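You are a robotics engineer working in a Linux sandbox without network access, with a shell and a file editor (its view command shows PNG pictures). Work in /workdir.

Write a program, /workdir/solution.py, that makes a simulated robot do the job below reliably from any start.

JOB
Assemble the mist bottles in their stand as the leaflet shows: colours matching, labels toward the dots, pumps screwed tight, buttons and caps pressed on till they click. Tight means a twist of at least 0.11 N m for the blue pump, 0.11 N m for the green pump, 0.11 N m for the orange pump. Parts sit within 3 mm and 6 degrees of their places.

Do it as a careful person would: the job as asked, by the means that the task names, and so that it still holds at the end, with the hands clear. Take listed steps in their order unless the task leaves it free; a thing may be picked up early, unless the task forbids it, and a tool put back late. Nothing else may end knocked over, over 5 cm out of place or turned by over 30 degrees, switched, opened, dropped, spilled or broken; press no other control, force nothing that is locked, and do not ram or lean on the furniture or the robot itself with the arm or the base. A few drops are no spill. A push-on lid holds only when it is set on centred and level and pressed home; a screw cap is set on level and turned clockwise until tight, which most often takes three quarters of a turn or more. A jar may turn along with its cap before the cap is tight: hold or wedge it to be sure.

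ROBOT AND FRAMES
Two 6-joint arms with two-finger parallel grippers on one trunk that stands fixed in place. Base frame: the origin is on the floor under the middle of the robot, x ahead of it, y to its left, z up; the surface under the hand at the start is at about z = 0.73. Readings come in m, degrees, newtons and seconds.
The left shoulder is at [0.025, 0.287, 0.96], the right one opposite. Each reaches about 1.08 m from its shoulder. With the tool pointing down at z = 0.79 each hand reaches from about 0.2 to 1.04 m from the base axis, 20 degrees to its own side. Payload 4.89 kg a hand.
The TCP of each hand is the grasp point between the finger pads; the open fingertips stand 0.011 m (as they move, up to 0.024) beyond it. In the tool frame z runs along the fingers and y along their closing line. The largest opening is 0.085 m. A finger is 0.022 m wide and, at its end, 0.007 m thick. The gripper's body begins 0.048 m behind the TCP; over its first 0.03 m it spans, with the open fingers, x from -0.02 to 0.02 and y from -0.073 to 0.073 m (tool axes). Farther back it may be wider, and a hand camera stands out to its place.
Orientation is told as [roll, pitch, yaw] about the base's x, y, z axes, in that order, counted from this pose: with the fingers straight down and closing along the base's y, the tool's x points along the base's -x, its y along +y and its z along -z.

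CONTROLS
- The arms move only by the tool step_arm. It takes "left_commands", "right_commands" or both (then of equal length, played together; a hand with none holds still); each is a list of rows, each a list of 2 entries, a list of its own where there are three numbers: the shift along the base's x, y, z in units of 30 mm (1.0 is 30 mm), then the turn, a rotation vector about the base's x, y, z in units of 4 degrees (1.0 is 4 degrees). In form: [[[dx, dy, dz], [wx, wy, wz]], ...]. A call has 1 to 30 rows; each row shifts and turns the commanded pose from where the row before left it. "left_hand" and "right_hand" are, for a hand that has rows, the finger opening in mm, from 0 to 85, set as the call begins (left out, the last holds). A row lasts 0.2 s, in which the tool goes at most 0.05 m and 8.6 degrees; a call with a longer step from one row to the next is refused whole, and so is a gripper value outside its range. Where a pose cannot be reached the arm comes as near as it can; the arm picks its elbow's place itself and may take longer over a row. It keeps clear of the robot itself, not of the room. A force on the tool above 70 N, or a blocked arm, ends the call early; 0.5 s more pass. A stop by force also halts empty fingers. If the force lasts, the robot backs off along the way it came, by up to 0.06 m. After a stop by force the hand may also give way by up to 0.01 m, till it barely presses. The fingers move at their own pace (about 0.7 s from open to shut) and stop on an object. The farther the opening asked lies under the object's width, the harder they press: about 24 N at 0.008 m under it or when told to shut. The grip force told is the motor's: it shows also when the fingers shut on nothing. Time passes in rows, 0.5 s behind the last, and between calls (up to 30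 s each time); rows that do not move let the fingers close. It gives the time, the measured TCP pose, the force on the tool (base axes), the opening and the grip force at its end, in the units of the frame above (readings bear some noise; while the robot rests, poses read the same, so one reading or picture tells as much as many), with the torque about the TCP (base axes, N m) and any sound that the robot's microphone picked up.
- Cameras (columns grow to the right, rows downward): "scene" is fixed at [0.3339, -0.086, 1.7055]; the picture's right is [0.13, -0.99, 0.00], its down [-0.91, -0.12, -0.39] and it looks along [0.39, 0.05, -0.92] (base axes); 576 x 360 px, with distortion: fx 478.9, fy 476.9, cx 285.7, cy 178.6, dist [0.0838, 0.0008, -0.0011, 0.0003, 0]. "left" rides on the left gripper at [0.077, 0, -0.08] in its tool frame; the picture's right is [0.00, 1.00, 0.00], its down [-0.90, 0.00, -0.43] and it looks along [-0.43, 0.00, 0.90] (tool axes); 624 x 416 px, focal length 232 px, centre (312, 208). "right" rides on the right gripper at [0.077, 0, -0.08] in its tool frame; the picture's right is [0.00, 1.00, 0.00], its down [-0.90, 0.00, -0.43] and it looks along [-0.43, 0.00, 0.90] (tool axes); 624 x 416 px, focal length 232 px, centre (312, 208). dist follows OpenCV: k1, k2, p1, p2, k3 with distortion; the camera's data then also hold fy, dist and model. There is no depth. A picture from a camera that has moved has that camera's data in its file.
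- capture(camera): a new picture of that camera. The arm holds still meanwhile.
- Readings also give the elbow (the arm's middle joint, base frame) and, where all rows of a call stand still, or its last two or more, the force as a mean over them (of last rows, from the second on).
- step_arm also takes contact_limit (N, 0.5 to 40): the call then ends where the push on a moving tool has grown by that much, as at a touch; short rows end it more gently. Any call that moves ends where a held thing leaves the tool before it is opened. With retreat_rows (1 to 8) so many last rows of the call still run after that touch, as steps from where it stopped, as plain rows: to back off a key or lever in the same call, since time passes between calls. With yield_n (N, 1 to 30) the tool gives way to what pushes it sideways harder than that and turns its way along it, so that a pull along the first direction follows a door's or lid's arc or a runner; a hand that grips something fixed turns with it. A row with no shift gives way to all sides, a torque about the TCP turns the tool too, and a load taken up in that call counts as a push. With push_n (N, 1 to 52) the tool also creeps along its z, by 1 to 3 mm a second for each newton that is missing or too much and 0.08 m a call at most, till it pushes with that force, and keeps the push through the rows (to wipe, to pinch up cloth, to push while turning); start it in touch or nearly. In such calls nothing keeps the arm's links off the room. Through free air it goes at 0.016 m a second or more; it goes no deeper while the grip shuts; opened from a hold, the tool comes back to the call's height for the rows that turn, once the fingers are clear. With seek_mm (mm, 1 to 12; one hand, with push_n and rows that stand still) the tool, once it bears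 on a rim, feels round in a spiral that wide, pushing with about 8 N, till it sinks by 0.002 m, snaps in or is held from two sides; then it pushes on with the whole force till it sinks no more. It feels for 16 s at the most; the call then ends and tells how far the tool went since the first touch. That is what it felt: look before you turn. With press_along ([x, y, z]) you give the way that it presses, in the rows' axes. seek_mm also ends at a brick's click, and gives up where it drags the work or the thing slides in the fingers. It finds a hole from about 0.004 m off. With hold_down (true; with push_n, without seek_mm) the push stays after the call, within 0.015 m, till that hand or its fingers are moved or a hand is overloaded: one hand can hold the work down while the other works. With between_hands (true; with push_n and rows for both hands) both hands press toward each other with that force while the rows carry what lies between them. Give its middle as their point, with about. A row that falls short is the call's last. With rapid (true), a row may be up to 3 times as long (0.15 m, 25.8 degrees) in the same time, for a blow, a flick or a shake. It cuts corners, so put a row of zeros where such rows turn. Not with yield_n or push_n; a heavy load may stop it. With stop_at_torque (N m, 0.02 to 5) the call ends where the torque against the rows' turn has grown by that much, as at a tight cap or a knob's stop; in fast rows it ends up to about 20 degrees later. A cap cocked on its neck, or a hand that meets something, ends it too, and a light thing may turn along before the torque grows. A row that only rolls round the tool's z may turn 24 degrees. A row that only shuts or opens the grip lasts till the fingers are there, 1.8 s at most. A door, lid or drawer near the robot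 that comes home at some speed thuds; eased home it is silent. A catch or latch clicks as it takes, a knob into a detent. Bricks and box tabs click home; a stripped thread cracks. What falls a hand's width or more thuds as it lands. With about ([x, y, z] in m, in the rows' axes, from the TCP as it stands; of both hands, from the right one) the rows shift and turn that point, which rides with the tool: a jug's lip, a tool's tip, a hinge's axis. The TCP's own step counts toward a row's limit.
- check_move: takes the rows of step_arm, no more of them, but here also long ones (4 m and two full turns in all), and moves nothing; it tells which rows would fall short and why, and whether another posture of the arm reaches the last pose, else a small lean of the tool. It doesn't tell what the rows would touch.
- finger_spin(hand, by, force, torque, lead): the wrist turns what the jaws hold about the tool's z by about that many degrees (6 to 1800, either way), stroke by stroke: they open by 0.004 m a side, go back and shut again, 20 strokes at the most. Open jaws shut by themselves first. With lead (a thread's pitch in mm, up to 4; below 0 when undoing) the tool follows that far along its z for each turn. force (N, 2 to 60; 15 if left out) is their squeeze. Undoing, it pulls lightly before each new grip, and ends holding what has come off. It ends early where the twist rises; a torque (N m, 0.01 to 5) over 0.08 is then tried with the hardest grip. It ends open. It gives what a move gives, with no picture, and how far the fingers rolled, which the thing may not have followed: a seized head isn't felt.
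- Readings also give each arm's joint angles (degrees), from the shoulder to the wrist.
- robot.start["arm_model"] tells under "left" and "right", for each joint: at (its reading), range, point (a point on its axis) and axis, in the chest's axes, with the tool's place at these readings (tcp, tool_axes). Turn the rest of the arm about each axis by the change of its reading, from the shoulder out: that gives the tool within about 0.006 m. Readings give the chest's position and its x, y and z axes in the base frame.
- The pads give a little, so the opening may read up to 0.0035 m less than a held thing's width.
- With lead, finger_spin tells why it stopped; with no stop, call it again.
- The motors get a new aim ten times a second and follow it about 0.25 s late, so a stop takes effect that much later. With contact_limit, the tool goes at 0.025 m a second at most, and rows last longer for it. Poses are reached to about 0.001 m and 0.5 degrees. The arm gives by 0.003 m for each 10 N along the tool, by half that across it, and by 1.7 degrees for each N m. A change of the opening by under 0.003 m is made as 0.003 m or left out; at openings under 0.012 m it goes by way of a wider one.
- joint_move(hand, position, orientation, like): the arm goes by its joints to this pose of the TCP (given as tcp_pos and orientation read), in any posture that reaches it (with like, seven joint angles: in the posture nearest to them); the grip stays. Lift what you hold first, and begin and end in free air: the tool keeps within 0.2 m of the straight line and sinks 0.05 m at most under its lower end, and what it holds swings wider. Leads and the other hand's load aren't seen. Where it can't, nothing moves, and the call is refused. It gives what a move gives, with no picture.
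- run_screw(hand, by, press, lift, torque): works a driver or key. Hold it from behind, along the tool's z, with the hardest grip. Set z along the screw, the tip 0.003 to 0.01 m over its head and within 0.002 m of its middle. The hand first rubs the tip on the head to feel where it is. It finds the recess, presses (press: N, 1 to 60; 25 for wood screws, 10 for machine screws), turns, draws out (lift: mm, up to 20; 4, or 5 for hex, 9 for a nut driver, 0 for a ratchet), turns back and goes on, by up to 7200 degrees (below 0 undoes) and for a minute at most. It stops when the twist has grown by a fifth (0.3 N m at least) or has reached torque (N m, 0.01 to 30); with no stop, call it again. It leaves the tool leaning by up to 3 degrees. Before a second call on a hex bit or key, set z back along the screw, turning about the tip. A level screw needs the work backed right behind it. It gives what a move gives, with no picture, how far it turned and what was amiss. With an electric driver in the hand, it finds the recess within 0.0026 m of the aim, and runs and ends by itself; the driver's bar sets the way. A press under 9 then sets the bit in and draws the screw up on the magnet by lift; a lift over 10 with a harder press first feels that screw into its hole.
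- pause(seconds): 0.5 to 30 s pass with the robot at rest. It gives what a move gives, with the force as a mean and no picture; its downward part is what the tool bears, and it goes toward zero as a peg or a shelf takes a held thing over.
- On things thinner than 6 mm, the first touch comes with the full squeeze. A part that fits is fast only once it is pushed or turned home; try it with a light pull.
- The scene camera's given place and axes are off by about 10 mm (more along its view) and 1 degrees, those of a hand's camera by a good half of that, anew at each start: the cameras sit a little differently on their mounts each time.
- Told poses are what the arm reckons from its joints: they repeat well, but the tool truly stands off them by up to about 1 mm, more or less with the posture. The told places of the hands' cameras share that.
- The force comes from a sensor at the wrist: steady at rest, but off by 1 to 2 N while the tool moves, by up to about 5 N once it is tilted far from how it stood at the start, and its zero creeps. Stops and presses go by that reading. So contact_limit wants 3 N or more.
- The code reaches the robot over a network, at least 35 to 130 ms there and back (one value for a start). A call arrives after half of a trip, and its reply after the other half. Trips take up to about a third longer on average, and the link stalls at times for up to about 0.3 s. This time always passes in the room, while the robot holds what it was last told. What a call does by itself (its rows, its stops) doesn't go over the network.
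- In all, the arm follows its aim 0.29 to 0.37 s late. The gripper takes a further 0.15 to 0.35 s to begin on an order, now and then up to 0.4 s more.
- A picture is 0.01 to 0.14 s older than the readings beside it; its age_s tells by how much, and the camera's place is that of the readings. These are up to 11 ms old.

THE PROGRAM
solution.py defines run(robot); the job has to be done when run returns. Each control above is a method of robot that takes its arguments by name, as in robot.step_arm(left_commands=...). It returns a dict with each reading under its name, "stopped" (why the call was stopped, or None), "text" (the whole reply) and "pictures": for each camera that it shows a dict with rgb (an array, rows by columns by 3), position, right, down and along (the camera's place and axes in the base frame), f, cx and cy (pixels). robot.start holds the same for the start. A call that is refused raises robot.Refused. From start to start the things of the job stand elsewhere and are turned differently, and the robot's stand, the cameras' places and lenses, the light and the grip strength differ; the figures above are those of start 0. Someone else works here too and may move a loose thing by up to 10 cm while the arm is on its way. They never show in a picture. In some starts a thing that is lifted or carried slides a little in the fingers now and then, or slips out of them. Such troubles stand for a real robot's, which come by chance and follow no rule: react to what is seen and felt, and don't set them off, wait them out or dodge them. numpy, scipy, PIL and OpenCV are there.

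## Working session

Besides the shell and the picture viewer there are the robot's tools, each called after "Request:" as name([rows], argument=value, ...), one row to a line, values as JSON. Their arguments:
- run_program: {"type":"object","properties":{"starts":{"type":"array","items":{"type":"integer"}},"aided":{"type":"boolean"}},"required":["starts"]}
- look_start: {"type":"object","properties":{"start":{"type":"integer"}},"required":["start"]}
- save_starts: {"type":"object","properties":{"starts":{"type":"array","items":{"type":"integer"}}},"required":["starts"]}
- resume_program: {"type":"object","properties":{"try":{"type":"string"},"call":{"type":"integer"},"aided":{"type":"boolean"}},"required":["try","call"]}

Start 0 reads:
time: 0.0
left_tcp_pos: [0.5389, 0.154, 1.0858]
left_orientation: [0.0, 0.0, 0.0]
left_contact_force: [0.0, 0.0, 0.0]
left_torque: [0.0, 0.0, 0.0]
left_opening: 0.0853
left_grasp_force: 0.1
left_joint angles: [14.9, 5.8, 0.0, 92.3, 98.1, 90.0, 14.9]
left_elbow: [0.1001, 0.4017, 1.3829]
right_tcp_pos: [0.5693, -0.3938, 1.0016]
right_orientation: [0.0, 0.1, 0.0]
right_contact_force: [0.0, 0.0, 0.0]
right_torque: [0.0, 0.0, 0.0]
right_opening: 0.0853
right_grasp_force: 0.1
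right_joint angles: [-12.3, 3.6, 0.0, 107.4, 110.9, 90.0, -12.3]
right_elbow: [0.0869, -0.4191, 1.384]
chest position: [-0.0, -0.0002, 0.9601]
chest axes: [[1.0, 0.0, 0.0], [0.0, 1.0, 0.0], [0.0, 0.0, 1.0]]
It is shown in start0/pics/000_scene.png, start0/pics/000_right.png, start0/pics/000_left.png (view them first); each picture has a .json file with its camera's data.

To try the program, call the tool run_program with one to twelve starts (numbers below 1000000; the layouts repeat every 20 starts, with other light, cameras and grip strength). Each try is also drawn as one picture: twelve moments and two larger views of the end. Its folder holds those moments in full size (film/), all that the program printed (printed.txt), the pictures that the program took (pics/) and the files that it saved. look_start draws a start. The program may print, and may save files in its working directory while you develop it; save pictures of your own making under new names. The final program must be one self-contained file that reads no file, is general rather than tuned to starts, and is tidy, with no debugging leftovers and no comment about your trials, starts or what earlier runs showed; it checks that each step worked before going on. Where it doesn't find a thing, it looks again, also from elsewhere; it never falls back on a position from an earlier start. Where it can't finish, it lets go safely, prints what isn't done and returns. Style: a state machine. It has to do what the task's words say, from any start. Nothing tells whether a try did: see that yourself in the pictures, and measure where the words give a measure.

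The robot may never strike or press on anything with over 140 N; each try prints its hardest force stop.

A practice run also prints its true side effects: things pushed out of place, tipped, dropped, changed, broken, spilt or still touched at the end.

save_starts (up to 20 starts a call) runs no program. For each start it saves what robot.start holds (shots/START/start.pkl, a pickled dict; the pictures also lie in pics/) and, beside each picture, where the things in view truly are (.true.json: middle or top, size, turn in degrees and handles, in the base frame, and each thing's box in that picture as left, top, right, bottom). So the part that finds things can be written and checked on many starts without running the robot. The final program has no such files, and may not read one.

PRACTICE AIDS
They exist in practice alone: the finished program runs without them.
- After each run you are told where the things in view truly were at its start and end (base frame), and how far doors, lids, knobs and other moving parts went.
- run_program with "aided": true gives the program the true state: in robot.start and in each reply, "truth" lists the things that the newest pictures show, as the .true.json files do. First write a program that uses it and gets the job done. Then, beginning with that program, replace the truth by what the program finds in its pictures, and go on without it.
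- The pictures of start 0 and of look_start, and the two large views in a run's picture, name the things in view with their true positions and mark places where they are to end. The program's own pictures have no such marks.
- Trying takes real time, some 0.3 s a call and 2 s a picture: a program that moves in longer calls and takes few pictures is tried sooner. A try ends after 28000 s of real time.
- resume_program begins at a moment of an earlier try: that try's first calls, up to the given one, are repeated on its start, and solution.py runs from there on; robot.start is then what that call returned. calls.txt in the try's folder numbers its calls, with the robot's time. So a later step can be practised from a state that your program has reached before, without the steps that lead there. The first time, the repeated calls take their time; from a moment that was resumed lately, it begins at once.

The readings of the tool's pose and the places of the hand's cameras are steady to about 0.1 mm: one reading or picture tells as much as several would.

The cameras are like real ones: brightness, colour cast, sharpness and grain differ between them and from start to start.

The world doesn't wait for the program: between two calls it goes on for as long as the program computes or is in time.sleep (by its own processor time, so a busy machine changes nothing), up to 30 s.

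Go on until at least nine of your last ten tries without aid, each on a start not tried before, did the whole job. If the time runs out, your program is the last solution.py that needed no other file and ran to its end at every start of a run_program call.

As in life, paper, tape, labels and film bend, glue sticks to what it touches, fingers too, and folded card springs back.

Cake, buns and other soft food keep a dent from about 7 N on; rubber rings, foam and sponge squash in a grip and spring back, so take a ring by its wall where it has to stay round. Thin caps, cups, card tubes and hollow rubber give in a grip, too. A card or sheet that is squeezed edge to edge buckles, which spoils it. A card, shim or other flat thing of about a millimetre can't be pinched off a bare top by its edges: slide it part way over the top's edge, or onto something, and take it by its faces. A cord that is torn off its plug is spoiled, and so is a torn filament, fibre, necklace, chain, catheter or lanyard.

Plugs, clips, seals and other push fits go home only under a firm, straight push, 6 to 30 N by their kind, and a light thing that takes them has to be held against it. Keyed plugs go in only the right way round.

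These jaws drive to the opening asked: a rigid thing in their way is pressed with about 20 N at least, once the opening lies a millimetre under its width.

```bash
cd /workdir && ls -laR . | head -50 && cat start0/pics/*.json; nproc; free -g; python3 -V
```

```text
.:
total 16
drwxr-xr-x  4 agent agent 4096 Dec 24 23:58 .
drwxr-xr-x 22 root  root  4096 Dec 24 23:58 ..
drwxr-xr-x  2 agent agent 4096 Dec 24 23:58 pics
drwxr-xr-x  3 agent agent 4096 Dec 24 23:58 start0

./pics:
total 8
drwxr-xr-x 2 agent agent 4096 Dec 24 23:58 .
drwxr-xr-x 4 agent agent 4096 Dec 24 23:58 ..

./start0:
total 12
drwxr-xr-x 3 agent agent 4096 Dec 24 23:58 .
drwxr-xr-x 4 agent agent 4096 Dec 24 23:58 ..
drwxr-xr-x 2 agent agent 4096 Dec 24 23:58 pics

./start0/pics:
total 1024
drwxr-xr-x 2 agent agent   4096 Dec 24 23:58 .
drwxr-xr-x 3 agent agent   4096 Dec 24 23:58 ..
-rw-r--r-- 1 agent agent    195 Jan  1  1970 000_left.json
-rw-r--r-- 1 agent agent 389615 Jan  1  1970 000_left.png
-rw-r--r-- 1 agent agent    195 Jan  1  1970 000_right.json
-rw-r--r-- 1 agent agent 331669 Jan  1  1970 000_right.png
-rw-r--r-- 1 agent agent    275 Jan  1  1970 000_scene.json
-rw-r--r-- 1 agent agent 301167 Jan  1  1970 000_scene.png
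{"position": [0.4624, 0.1537, 1.1657], "right": [-0.0004, 1.0, 0.0003], "down": [0.9027, 0.0003, 0.4303], "along": [0.4303, 0.0004, -0.9027], "f": 231.8, "cx": 312.0, "cy": 208.0, "age_s": 0.046}{"position": [0.4921, -0.3937, 1.0813], "right": [0.0006, 1.0, 0.0012], "down": [0.9032, -0.001, 0.4292], "along": [0.4292, 0.0008, -0.9032], "f": 231.8, "cx": 312.0, "cy": 208.0, "age_s": 0.045}{"position": [0.3339, -0.086, 1.7055], "right": [0.128, -0.9918, 0.0], "down": [-0.9132, -0.1179, -0.3902], "along": [0.3869, 0.0499, -0.9208], "f": 478.9, "cx": 285.7, "cy": 178.6, "fy": 476.9, "dist": [0.0838, 0.0008, -0.0011, 0.0003, 0], "model": "radial", "age_s": 0.033}2
               total        used        free      shared  buff/cache   available
Mem:               3           0           3           0           0           3
Swap:              0           0           0
Python 3.13.15
```

View /workdir/start0/pics/000_scene.png

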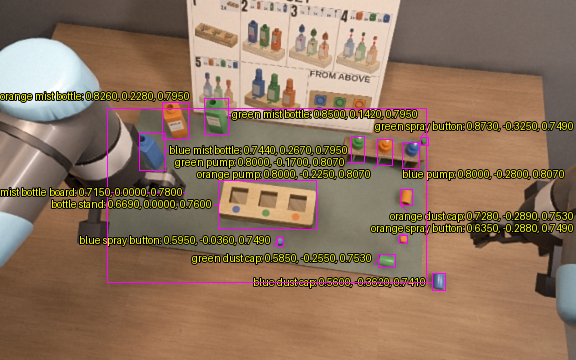

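View /workdir/start0/pics/000_right.png

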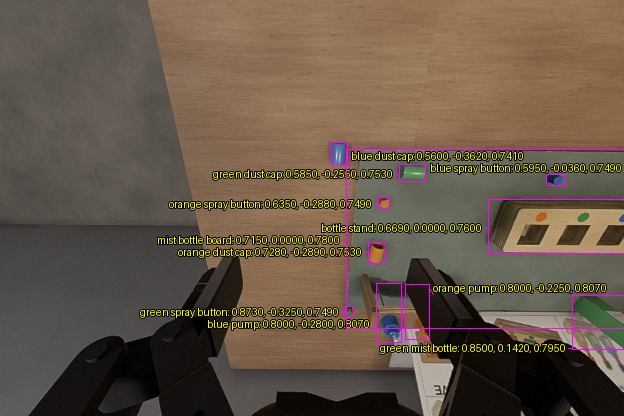

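View /workdir/start0/pics/000_left.png

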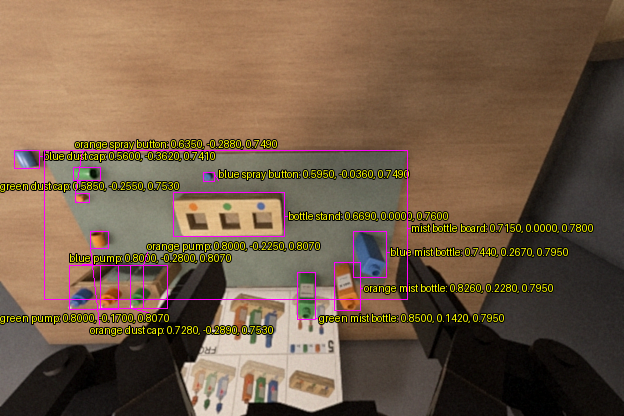

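Request:
save_starts(starts=[0,1,2,3,4,5,6,7,8,9,10,11,12,13,14,15,16,17,18,19])

```text
shots/0: start.pkl, pics/000_scene.true.json, pics/000_right.true.json, pics/000_left.true.json
shots/1: start.pkl, pics/000_scene.true.json, pics/000_right.true.json, pics/000_left.true.json
shots/2: start.pkl, pics/000_scene.true.json, pics/000_right.true.json, pics/000_left.true.json
shots/3: start.pkl, pics/000_scene.true.json, pics/000_right.true.json, pics/000_left.true.json
shots/4: start.pkl, pics/000_scene.true.json, pics/000_right.true.json, pics/000_left.true.json
shots/5: start.pkl, pics/000_scene.true.json, pics/000_right.true.json, pics/000_left.true.json
shots/6: start.pkl, pics/000_scene.true.json, pics/000_right.true.json, pics/000_left.true.json
shots/7: start.pkl, pics/000_scene.true.json, pics/000_right.true.json, pics/000_left.true.json
shots/8: start.pkl, pics/000_scene.true.json, pics/000_right.true.json, pics/000_left.true.json
shots/9: start.pkl, pics/000_scene.true.json, pics/000_right.true.json, pics/000_left.true.json
shots/10: start.pkl, pics/000_scene.true.json, pics/000_right.true.json, pics/000_left.true.json
shots/11: start.pkl, pics/000_scene.true.json, pics/000_right.true.json, pics/000_left.true.json
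shots/12: start.pkl, pics/000_scene.true.json, pics/000_right.true.json, pics/000_left.true.json
shots/13: start.pkl, pics/000_scene.true.json, pics/000_right.true.json, pics/000_left.true.json
shots/14: start.pkl, pics/000_scene.true.json, pics/000_right.true.json, pics/000_left.true.json
shots/15: start.pkl, pics/000_scene.true.json, pics/000_right.true.json, pics/000_left.true.json
shots/16: start.pkl, pics/000_scene.true.json, pics/000_right.true.json, pics/000_left.true.json
shots/17: start.pkl, pics/000_scene.true.json, pics/000_right.true.json, pics/000_left.true.json
shots/18: start.pkl, pics/000_scene.true.json, pics/000_right.true.json, pics/000_left.true.json
shots/19: start.pkl, pics/000_scene.true.json, pics/000_right.true.json, pics/000_left.true.json
```

Request:
look_start(start=1)

```text
time: 0.0
left_tcp_pos: [0.6314, 0.248, 1.0556]
left_orientation: [0.0, 0.1, 0.1]
left_contact_force: [0.0, 0.0, 0.0]
left_torque: [0.0, 0.0, 0.0]
left_opening: 0.0851
left_grasp_force: 0.2
left_joint angles: [3.8, 13.3, 0.0, 87.9, 101.0, 90.0, 3.9]
left_elbow: [0.1572, 0.407, 1.3739]
right_tcp_pos: [0.5684, -0.2881, 1.0516]
right_orientation: [0.0, 0.0, 0.0]
right_contact_force: [0.0, 0.0, 0.0]
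right_torque: [0.0, 0.0, 0.0]
right_opening: 0.0851
right_grasp_force: 0.0
right_joint angles: [-0.2, 3.6, 0.0, 99.8, 103.4, 90.0, -0.2]
right_elbow: [0.086, -0.413, 1.3842]
chest position: [0.0, -0.0, 0.9601]
chest axes: [[1.0, 0.0, 0.0], [0.0, 1.0, 0.0], [0.0, 0.0, 1.0]]
pictures: runs/002_start1/pics/000_scene.png, runs/002_start1/pics/000_right.png, runs/002_start1/pics/000_left.png
```

```bash
cd /workdir && ls shots/0 shots/0/pics; cat shots/0/pics/000_scene.true.json; python3 -c "
import pickle
d=pickle.load(open('shots/0/start.pkl','rb'))
for k,v in d.items():
    if k=='pictures':
        for c,p in v.items(): print(c,{a:(b if a!='rgb' else b.shape) for a,b in p.items()})
    else: print(k,repr(v))
"; pip list 2>/dev/null
```

```text
shots/0:
pics
start.pkl

shots/0/pics:
000_left.json
000_left.png
000_left.true.json
000_right.json
000_right.png
000_right.true.json
000_scene.json
000_scene.png
000_scene.true.json
{"time_s": 0.0, "things": [{"name": "blue mist bottle", "centre": [0.744, 0.267, 0.795], "size": [0.035, 0.035, 0.106], "yaw": 159.0, "tilt": 0, "foot_top_z": [0.742, 0.848], "box": [139, 133, 165, 170]}, {"name": "green mist bottle", "centre": [0.85, 0.142, 0.795], "size": [0.035, 0.035, 0.106], "yaw": -95.0, "tilt": 0, "foot_top_z": [0.742, 0.848], "box": [204, 98, 228, 134]}, {"name": "orange mist bottle", "centre": [0.826, 0.228, 0.795], "size": [0.035, 0.035, 0.106], "yaw": -68.0, "tilt": 0, "foot_top_z": [0.742, 0.848], "box": [162, 102, 188, 139]}, {"name": "blue pump", "centre": [0.8, -0.28, 0.807], "size": [0.026, 0.026, 0.115], "yaw": -90.0, "tilt": 0, "foot_top_z": [0.75, 0.865], "box": [402, 142, 419, 168]}, {"name": "blue spray button", "centre": [0.595, -0.036, 0.749], "size": [0.014, 0.014, 0.014], "yaw": 77.0, "tilt": 0, "foot_top_z":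 [0.742, 0.756], "box": [277, 237, 283, 246]}, {"name": "blue dust cap", "centre": [0.56, -0.362, 0.741], "size": [0.022, 0.022, 0.029], "yaw": -92.0, "tilt": 90, "foot_top_z": [0.727, 0.755], "box": [432, 273, 445, 290]}, {"name": "green pump", "centre": [0.8, -0.17, 0.807], "size": [0.026, 0.026, 0.115], "yaw": -90.0, "tilt": 0, "foot_top_z": [0.75, 0.865], "box": [351, 136, 364, 162]}, {"name": "green spray button", "centre": [0.873, -0.325, 0.749], "size": [0.014, 0.014, 0.014], "yaw": -97.0, "tilt": 0, "foot_top_z": [0.742, 0.756], "box": [420, 137, 428, 145]}, {"name": "green dust cap", "centre": [0.585, -0.255, 0.753], "size": [0.022, 0.022, 0.029], "yaw": 88.0, "tilt": 90, "foot_top_z": [0.742, 0.764], "box": [378, 254, 395, 267]}, {"name": "orange pump", "centre": [0.8, -0.225, 0.807], "size": [0.026, 0.026, 0.115], "yaw": -90.0, "tilt": 0, "foot_top_z": [0.75, 0.865], "box": [377, 139, 392, 165]}, {"name": "orange spray button", "centre": [0.635, -0.288, 0.749], "size": [0.014, 0.014, 0.014], "yaw": -135.0, "tilt": 0, "foot_top_z": [0.742, 0.756], "box": [399, 235, 407, 243]}, {"name": "orange dust cap", "centre": [0.728, -0.289, 0.753], "size": [0.022, 0.022, 0.029], "yaw": 173.0, "tilt": 90, "foot_top_z": [0.742, 0.764], "box": [400, 189, 412, 205]}, {"name": "bottle stand", "centre": [0.669, 0.0, 0.76], "size": [0.196, 0.076, 0.036], "yaw": -90.0, "tilt": 0, "foot_top_z": [0.742, 0.778], "box": [218, 180, 316, 229]}, {"name": "mist bottle board", "centre": [0.715, 0.0, 0.78], "size": [0.66, 0.32, 0.1], "yaw": -90.0, "tilt": 0, "foot_top_z": [0.73, 0.83], "box": [107, 108, 426, 282]}]}stopped None
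text 'time: 0.0\nleft_tcp_pos: [0.5389, 0.154, 1.0858]\nleft_orientation: [0.0, 0.0, 0.0]\nleft_contact_force: [0.0, 0.0, 0.0]\nleft_torque: [0.0, 0.0, 0.0]\nleft_opening: 0.0853\nleft_grasp_force: 0.1\nleft_joint angles: [14.9, 5.8, 0.0, 92.3, 98.1, 90.0, 14.9]\nleft_elbow: [0.1001, 0.4017, 1.3829]\nright_tcp_pos: [0.5693, -0.3938, 1.0016]\nright_orientation: [0.0, 0.1, 0.0]\nright_contact_force: [0.0, 0.0, 0.0]\nright_torque: [0.0, 0.0, 0.0]\nright_opening: 0.0853\nright_grasp_force: 0.1\nright_joint angles: [-12.3, 3.6, 0.0, 107.4, 110.9, 90.0, -12.3]\nright_elbow: [0.0869, -0.4191, 1.384]\nchest position: [-0.0, -0.0002, 0.9601]\nchest axes: [[1.0, 0.0, 0.0], [0.0, 1.0, 0.0], [0.0, 0.0, 1.0]]'
time 0.0
left_tcp_pos [0.5389, 0.154, 1.0858]
left_orientation [0.0, 0.0, 0.0]
left_contact_force [0.0, 0.0, 0.0]
left_torque [0.0, 0.0, 0.0]
left_opening 0.0853
left_grasp_force 0.1
left_joint angles [14.9, 5.8, 0.0, 92.3, 98.1, 90.0, 14.9]
left_elbow [0.1001, 0.4017, 1.3829]
right_tcp_pos [0.5693, -0.3938, 1.0016]
right_orientation [0.0, 0.1, 0.0]
right_contact_force [0.0, 0.0, 0.0]
right_torque [0.0, 0.0, 0.0]
right_opening 0.0853
right_grasp_force 0.1
right_joint angles [-12.3, 3.6, 0.0, 107.4, 110.9, 90.0, -12.3]
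right_elbow [0.0869, -0.4191, 1.384]
chest position [-0.0, -0.0002, 0.9601]
chest axes [[1.0, 0.0, 0.0], [0.0, 1.0, 0.0], [0.0, 0.0, 1.0]]
scene {'position': array([ 0.3339, -0.086 ,  1.7055]), 'right': array([ 0.128 , -0.9918,  0.    ]), 'down': array([-0.9132, -0.1179, -0.3902]), 'along': array([ 0.3869,  0.0499, -0.9208]), 'f': 478.9, 'cx': 285.7, 'cy': 178.6, 'fy': 476.9, 'dist': array([ 0.0838,  0.0008, -0.0011,  0.0003,  0.    ]), 'model': 'radial', 'age_s': 0.033, 'rgb': (360, 576, 3)}
right {'position': array([ 0.4921, -0.3937,  1.0813]), 'right': array([6.0e-04, 1.0e+00, 1.2e-03]), 'down': array([ 0.9032, -0.001 ,  0.4292]), 'along': array([ 4.292e-01,  8.000e-04, -9.032e-01]), 'f': 231.8, 'cx': 312.0, 'cy': 208.0, 'age_s': 0.045, 'rgb': (416, 624, 3)}
left {'position': array([0.4624, 0.1537, 1.1657]), 'right': array([-4.e-04,  1.e+00,  3.e-04]), 'down': array([9.027e-01, 3.000e-04, 4.303e-01]), 'along': array([ 4.303e-01,  4.000e-04, -9.027e-01]), 'f': 231.8, 'cx': 312.0, 'cy': 208.0, 'age_s': 0.046, 'rgb': (416, 624, 3)}
arm_model {'left': {'at': [14.88, 5.8, 0.0, 92.27, 98.08, 89.99, 14.93], 'range': [[-170.0, 170.0], [-95.0, 112.0], [0.0, 0.0], [2.0, 164.0], [-66.0, 273.0], [-170.0, 170.0], [-175.0, 175.0]], 'point': [[0.06, 0.42, 0.0], [0.0246, 0.2866, 0.0], [0.0246, 0.2866, 0.0], [0.0997, 0.4022, 0.4228], [0.4748, 0.3025, 0.3678], [0.4422, 0.1798, 0.3678], [0.5388, 0.1541, 0.2678]], 'axis': [[0.0, 0.0, -1.0], [0.2568, 0.9665, 0.0], [0.0, 0.0, 0.0], [0.2568, 0.9665, 0.0], [-0.2568, -0.9665, 0.0], [0.9665, -0.2568, 0.0002], [-0.0001, 0.0003, 1.0]], 'slides': [False, False, False, False, False, False, False], 'tcp': [0.5389, 0.154, 0.1258], 'tool_axes': [[-1.0, -0.0008, -0.0001], [-0.0008, 1.0, -0.0003], [0.0001, -0.0003, -1.0]]}, 'right': {'at': [-12.3, 3.57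, 0.0, 107.4, 110.91, 89.98, -12.3], 'range': [[-170.0, 170.0], [-95.0, 112.0], [0.0, 0.0], [2.0, 164.0], [-66.0, 273.0], [-170.0, 170.0], [-175.0, 175.0]], 'point': [[0.06, -0.42, 0.0], [0.0894, -0.2852, 0.0], [0.0894, -0.2852, 0.0], [0.0873, -0.4188, 0.4242], [0.445, -0.4968, 0.2839], [0.472, -0.3727, 0.2839], [0.5696, -0.3939, 0.1838]], 'axis': [[0.0, 0.0, 1.0], [0.213, 0.9771, 0.0], [0.0, 0.0, 0.0], [0.213, 0.9771, 0.0], [-0.213, -0.9771, 0.0], [-0.9771, 0.213, 0.0011], [-0.001, 0.0005, -1.0]], 'slides': [False, False, False, False, False, False, False], 'tcp': [0.5695, -0.3938, 0.0417], 'tool_axes': [[-1.0, -0.0001, 0.001], [-0.0001, 1.0, 0.0005], [-0.001, 0.0005, -1.0]]}}
```

View /workdir/runs/002_start1/pics/000_scene.png

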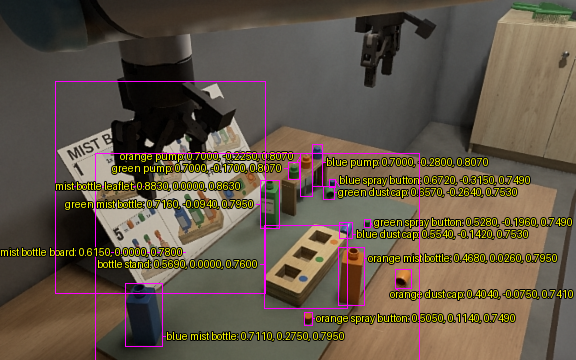

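```bash
cd /workdir && mkdir -p dev && cat > dev/sheet.py <<'E'
import pickle, numpy as np, cv2, json
for cam in ['scene','left','right']:
  for g in range(3):
    ims=[]
    for s in range(g*9,min(20,g*9+9)):
        d=pickle.load(open(f'shots/{s}/start.pkl','rb'))
        im=d['pictures'][cam]['rgb'][:,:,::-1].copy()
        im=cv2.resize(im,(576,360)) if im.shape[:2]!=(360,576) else im
        cv2.putText(im,str(s),(5,20),0,0.7,(0,255,255),2)
        ims.append(im)
    while len(ims)%3: ims.append(ims[0]*0)
    cv2.imwrite(f'dev/sheet_{cam}{g}.png',np.vstack([np.hstack(ims[i:i+3]) for i in range(0,len(ims),3)]))
for s in range(20):
    d=pickle.load(open(f'shots/{s}/start.pkl','rb'))
    p=d['pictures']['scene']
    print(s,p['position'],p['along'],p['f'],p['rgb'].shape,d['pictures']['left']['f'],d['pictures']['left']['rgb'].shape,d['left_tcp_pos'],d['right_tcp_pos'],d['chest position'])
    T={}
    for cam in ['scene','left','right']:
        for t in json.load(open(f'shots/{s}/pics/000_{cam}.true.json'))['things']: T[t['name']]=t
    for n in sorted(T,key=lambda n:n.split()[::-1]):
        t=T[n]; print('    ',n,t['centre'],t['size'] if s<2 or 'board' in n else '',t['yaw'],t['tilt'])
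E
python3 dev/sheet.py > dev/all.txt; grep -v '^    ' dev/all.txt; head -80 dev/all.txt
```

```text
0 [ 0.3339 -0.086   1.7055] [ 0.3869  0.0499 -0.9208] 478.9 (360, 576, 3) 231.8 (416, 624, 3) [0.5389, 0.154, 1.0858] [0.5693, -0.3938, 1.0016] [-0.0, -0.0002, 0.9601]
1 [0.232  0.6181 1.337 ] [ 0.4511 -0.7482 -0.4865] 463.9 (360, 576, 3) 231.8 (416, 624, 3) [0.6314, 0.248, 1.0556] [0.5684, -0.2881, 1.0516] [0.0, -0.0, 0.9601]
2 [ 0.1993 -1.1172  1.2886] [ 0.3166  0.875  -0.3661] 478.9 (360, 576, 3) 231.8 (416, 624, 3) [0.6039, 0.1267, 1.0349] [0.514, -0.3802, 1.0907] [0.0001, -0.0001, 0.9599]
3 [ 0.1554 -0.8989  1.4947] [ 0.382   0.752  -0.5373] 478.9 (360, 576, 3) 231.8 (416, 624, 3) [0.5871, 0.2335, 1.1017] [0.5489, -0.2334, 1.1018] [-0.0001, -0.0001, 0.9601]
4 [ 0.3849 -0.0545  1.7425] [ 0.273   0.1272 -0.9536] 478.9 (360, 576, 3) 231.8 (416, 624, 3) [0.5444, 0.1369, 1.0774] [0.5219, -0.2029, 1.0745] [-0.0002, 0.0, 0.96]
5 [ 0.2215 -0.7462  1.293 ] [ 0.4126  0.7844 -0.4631] 458.8 (360, 576, 3) 231.8 (416, 624, 3) [0.5111, 0.23, 1.1089] [0.6781, -0.4231, 1.0067] [0.0, -0.0001, 0.96]
6 [ 0.3663 -0.1965  1.7586] [ 0.3285  0.1082 -0.9383] 478.9 (360, 576, 3) 231.8 (416, 624, 3) [0.5369, 0.1615, 1.0948] [0.5533, -0.4264, 1.0917] [-0.0, 0.0001, 0.9599]
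7 [0.0568 0.6172 1.3977] [ 0.579  -0.5827 -0.5703] 478.9 (360, 576, 3) 231.8 (416, 624, 3) [0.5181, 0.2134, 1.0623] [0.5963, -0.2539, 1.065] [-0.0001, 0.0001, 0.9599]
8 [ 0.4827 -0.7344  1.4327] [ 0.2116  0.7415 -0.6367] 478.9 (360, 576, 3) 231.8 (416, 624, 3) [0.5399, 0.15, 1.0782] [0.4754, -0.2972, 1.1081] [0.0001, 0.0, 0.96]
9 [ 0.355  -0.1098  1.7454] [ 0.277   0.1745 -0.9449] 472.0 (360, 576, 3) 231.8 (416, 624, 3) [0.6503, 0.1864, 1.0477] [0.5714, -0.3044, 1.1052] [0.0001, 0.0001, 0.96]
10 [ 0.3611 -0.2987  1.6817] [ 0.2684  0.315  -0.9103] 458.8 (360, 576, 3) 231.8 (416, 624, 3) [0.5828, 0.1356, 1.0307] [0.5669, -0.37, 1.0352] [-0.0001, -0.0002, 0.96]
11 [ 0.0309 -0.5289  1.3712] [ 0.6365  0.5283 -0.5619] 478.9 (360, 576, 3) 231.8 (416, 624, 3) [0.6205, 0.1684, 1.0547] [0.58, -0.266, 1.1068] [0.0001, 0.0, 0.9601]
12 [ 0.0345 -0.6736  1.3575] [ 0.5836  0.6069 -0.5396] 478.9 (360, 576, 3) 231.8 (416, 624, 3) [0.5409, 0.1463, 1.0434] [0.5405, -0.4366, 1.0266] [-0.0, -0.0002, 0.96]
13 [ 0.3673 -0.1999  1.7701] [ 0.1886  0.1536 -0.97  ] 436.7 (360, 576, 3) 231.8 (416, 624, 3) [0.5592, 0.0428, 1.0701] [0.4958, -0.3678, 1.0706] [-0.0001, 0.0, 0.9601]
14 [ 0.2238 -0.4307  1.6066] [ 0.3602  0.4909 -0.7933] 478.9 (360, 576, 3) 231.8 (416, 624, 3) [0.5892, 0.1872, 1.065] [0.6393, -0.3392, 1.0001] [-0.0001, -0.0, 0.96]
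15 [ 0.0788 -0.6236  1.0632] [ 0.6877  0.6983 -0.1987] 478.9 (360, 576, 3) 231.8 (416, 624, 3) [0.5528, 0.0922, 1.0035] [0.5812, -0.3224, 1.066] [-0.0001, 0.0, 0.9602]
16 [ 0.223  -0.8213  1.2294] [ 0.4584  0.8014 -0.3841] 478.9 (360, 576, 3) 231.8 (416, 624, 3) [0.5402, 0.1508, 1.0377] [0.5767, -0.3146, 1.0776] [-0.0, -0.0, 0.9598]
17 [ 0.0678 -0.6515  1.227 ] [ 0.6293  0.6495 -0.4268] 449.5 (360, 576, 3) 231.8 (416, 624, 3) [0.574, 0.2082, 1.0945] [0.6716, -0.3981, 1.0611] [0.0, -0.0, 0.9599]
18 [ 0.0375 -0.622   1.2626] [ 0.6485  0.5971 -0.4721] 439.0 (360, 576, 3) 231.8 (416, 624, 3) [0.5691, 0.1722, 1.0089] [0.6602, -0.3894, 1.007] [0.0, 0.0, 0.9602]
19 [ 0.3563 -0.0509  1.7636] [ 0.2527  0.1962 -0.9474] 454.3 (360, 576, 3) 231.8 (416, 624, 3) [0.5618, 0.2489, 1.0626] [0.5699, -0.2392, 1.0736] [-0.0, 0.0001, 0.9601]
0 [ 0.3339 -0.086   1.7055] [ 0.3869  0.0499 -0.9208] 478.9 (360, 576, 3) 231.8 (416, 624, 3) [0.5389, 0.154, 1.0858] [0.5693, -0.3938, 1.0016] [-0.0, -0.0002, 0.9601]
     mist bottle board [0.715, 0.0, 0.78] [0.66, 0.32, 0.1] -90.0 0
     blue mist bottle [0.744, 0.267, 0.795] [0.035, 0.035, 0.106] 159.0 0
     green mist bottle [0.85, 0.142, 0.795] [0.035, 0.035, 0.106] -95.0 0
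     orange mist bottle [0.826, 0.228, 0.795] [0.035, 0.035, 0.106] -68.0 0
     blue spray button [0.595, -0.036, 0.749] [0.014, 0.014, 0.014] 77.0 0
     green spray button [0.873, -0.325, 0.749] [0.014, 0.014, 0.014] -97.0 0
     orange spray button [0.635, -0.288, 0.749] [0.014, 0.014, 0.014] -135.0 0
     blue dust cap [0.56, -0.362, 0.741] [0.022, 0.022, 0.029] -92.0 90
     green dust cap [0.585, -0.255, 0.753] [0.022, 0.022, 0.029] 88.0 90
     orange dust cap [0.728, -0.289, 0.753] [0.022, 0.022, 0.029] 173.0 90
     blue pump [0.8, -0.28, 0.807] [0.026, 0.026, 0.115] -90.0 0
     green pump [0.8, -0.17, 0.807] [0.026, 0.026, 0.115] -90.0 0
     orange pump [0.8, -0.225, 0.807] [0.026, 0.026, 0.115] -90.0 0
     bottle stand [0.669, 0.0, 0.76] [0.196, 0.076, 0.036] -90.0 0
1 [0.232  0.6181 1.337 ] [ 0.4511 -0.7482 -0.4865] 463.9 (360, 576, 3) 231.8 (416, 624, 3) [0.6314, 0.248, 1.0556] [0.5684, -0.2881, 1.0516] [0.0, -0.0, 0.9601]
     mist bottle board [0.615, 0.0, 0.78] [0.66, 0.32, 0.1] -90.0 0
     blue mist bottle [0.711, 0.275, 0.795] [0.035, 0.035, 0.106] 116.0 0
     green mist bottle [0.716, -0.094, 0.795] [0.035, 0.035, 0.106] -163.0 0
     orange mist bottle [0.468, 0.026, 0.795] [0.035, 0.035, 0.106] -73.0 0
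     blue spray button [0.672, -0.315, 0.749] [0.014, 0.014, 0.014] -32.0 0
     green spray button [0.528, -0.196, 0.749] [0.014, 0.014, 0.014] 111.0 0
     orange spray button [0.505, 0.114, 0.749] [0.014, 0.014, 0.014] -39.0 0
     blue dust cap [0.554, -0.142, 0.753] [0.022, 0.022, 0.029] -97.0 90
     green dust cap [0.657, -0.264, 0.753] [0.022, 0.022, 0.029] 143.0 90
     orange dust cap [0.404, -0.075, 0.741] [0.022, 0.022, 0.029] 1.0 90
     mist bottle leaflet [0.883, 0.0, 0.863] [0.42, 0.193, 0.265] -90.0 0
     blue pump [0.7, -0.28, 0.807] [0.026, 0.026, 0.115] -90.0 0
     green pump [0.7, -0.17, 0.807] [0.026, 0.026, 0.115] -90.0 0
     orange pump [0.7, -0.225, 0.807] [0.026, 0.026, 0.115] -90.0 0
     bottle stand [0.569, 0.0, 0.76] [0.196, 0.076, 0.036] -90.0 0
2 [ 0.1993 -1.1172  1.2886] [ 0.3166  0.875  -0.3661] 478.9 (360, 576, 3) 231.8 (416, 624, 3) [0.6039, 0.1267, 1.0349] [0.514, -0.3802, 1.0907] [0.0001, -0.0001, 0.9599]
     mist bottle board [0.615, -0.05, 0.78] [0.66, 0.32, 0.1] -90.0 0
     blue mist bottle [0.591, 0.242, 0.795]  121.0 0
     green mist bottle [0.671, 0.141, 0.795]  125.0 0
     orange mist bottle [0.727, 0.199, 0.795]  92.0 0
     blue spray button [0.463, -0.151, 0.749]  176.0 0
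     green spray button [0.425, -0.331, 0.737]  -169.0 90
     orange spray button [0.738, -0.325, 0.749]  131.0 0
     blue dust cap [0.508, -0.233, 0.753]  -123.0 90
     green dust cap [0.578, -0.376, 0.753]  160.0 90
     orange dust cap [0.762, -0.291, 0.753]  -176.0 90
     mist bottle leaflet [0.883, -0.05, 0.863]  -90.0 0
     blue pump [0.7, -0.33, 0.807]  -90.0 0
     green pump [0.7, -0.22, 0.807]  -90.0 0
     orange pump [0.7, -0.275, 0.807]  -90.0 0
     bottle stand [0.569, -0.05, 0.76]  -90.0 0
3 [ 0.1554 -0.8989  1.4947] [ 0.382   0.752  -0.5373] 478.9 (360, 576, 3) 231.8 (416, 624, 3) [0.5871, 0.2335, 1.1017] [0.5489, -0.2334, 1.1018] [-0.0001, -0.0001, 0.9601]
     mist bottle board [0.665, 0.05, 0.78] [0.66, 0.32, 0.1] -90.0 0
     blue mist bottle [0.664, 0.358, 0.795]  -133.0 0
     green mist bottle [0.737, 0.123, 0.795]  38.0 0
     orange mist bottle [0.738, 0.314, 0.795]  137.0 0
     blue spray button [0.816, -0.231, 0.749]  46.0 0
     green spray button [0.492, -0.085, 0.737]  -43.0 0
     orange spray button [0.536, 0.212, 0.749]  -70.0 0
     blue dust cap [0.599, -0.255, 0.753]  161.0 90
     green dust cap [0.487, -0.138, 0.744]  -168.0 180
     orange dust cap [0.513, -0.175, 0.753]  120.0 90
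     blue pump [0.75, -0.23, 0.807]  -90.0 0
     green pump [0.75, -0.12, 0.807]  -90.0 0
     orange pump [0.75, -0.175, 0.807]  -90.0 0
     bottle stand [0.619, 0.05, 0.76]  -90.0 0
4 [ 0.3849 -0.0545  1.7425] [ 0.273   0.1272 -0.9536] 478.9 (360, 576, 3) 231.8 (416, 624, 3) [0.5444, 0.1369, 1.0774] [0.5219, -0.2029, 1.0745] [-0.0002, 0.0, 0.96]
     mist bottle board [0.665, 0.05, 0.78] [0.66, 0.32, 0.1] -90.0 0
     blue mist bottle [0.566, 0.279, 0.795]  167.0 0
     green mist bottle [0.755, 0.165, 0.795]  -21.0 0
     orange mist bottle [0.412, 0.244, 0.747]  83.0 90
     blue spray button [0.598, -0.253, 0.749]  171.0 0
     green spray button [0.625, -0.087, 0.749]  -67.0 0
     orange spray button [0.515, -0.115, 0.749]  -71.0 0
     blue dust cap [0.539, -0.255, 0.753]  -112.0 90
     green dust cap [0.711, -0.31, 0.744]  -101.0 180
     orange dust cap [0.689, -0.185, 0.753]  -105.0 90
     blue pump [0.75, -0.23, 0.807]  -90.0 0
     green pump [0.75, -0.12, 0.807]  -90.0 0
     orange pump [0.75, -0.175, 0.807]  -90.0 0
     bottle stand [0.619, 0.05, 0.76]  -90.0 0
5 [ 0.2215 -0.7462  1.293 ] [ 0.4126  0.7844 -0.4631] 458.8 (360, 576, 3) 231.8 (416, 624, 3) [0.5111, 0.23, 1.1089] [0.6781, -0.4231, 1.0067] [0.0, -0.0001, 0.96]
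     mist bottle board [0.665, 0.05, 0.78] [0.66, 0.32, 0.1] -90.0 0
     blue mist bottle [0.534, 0.267, 0.795]  116.0 0
```

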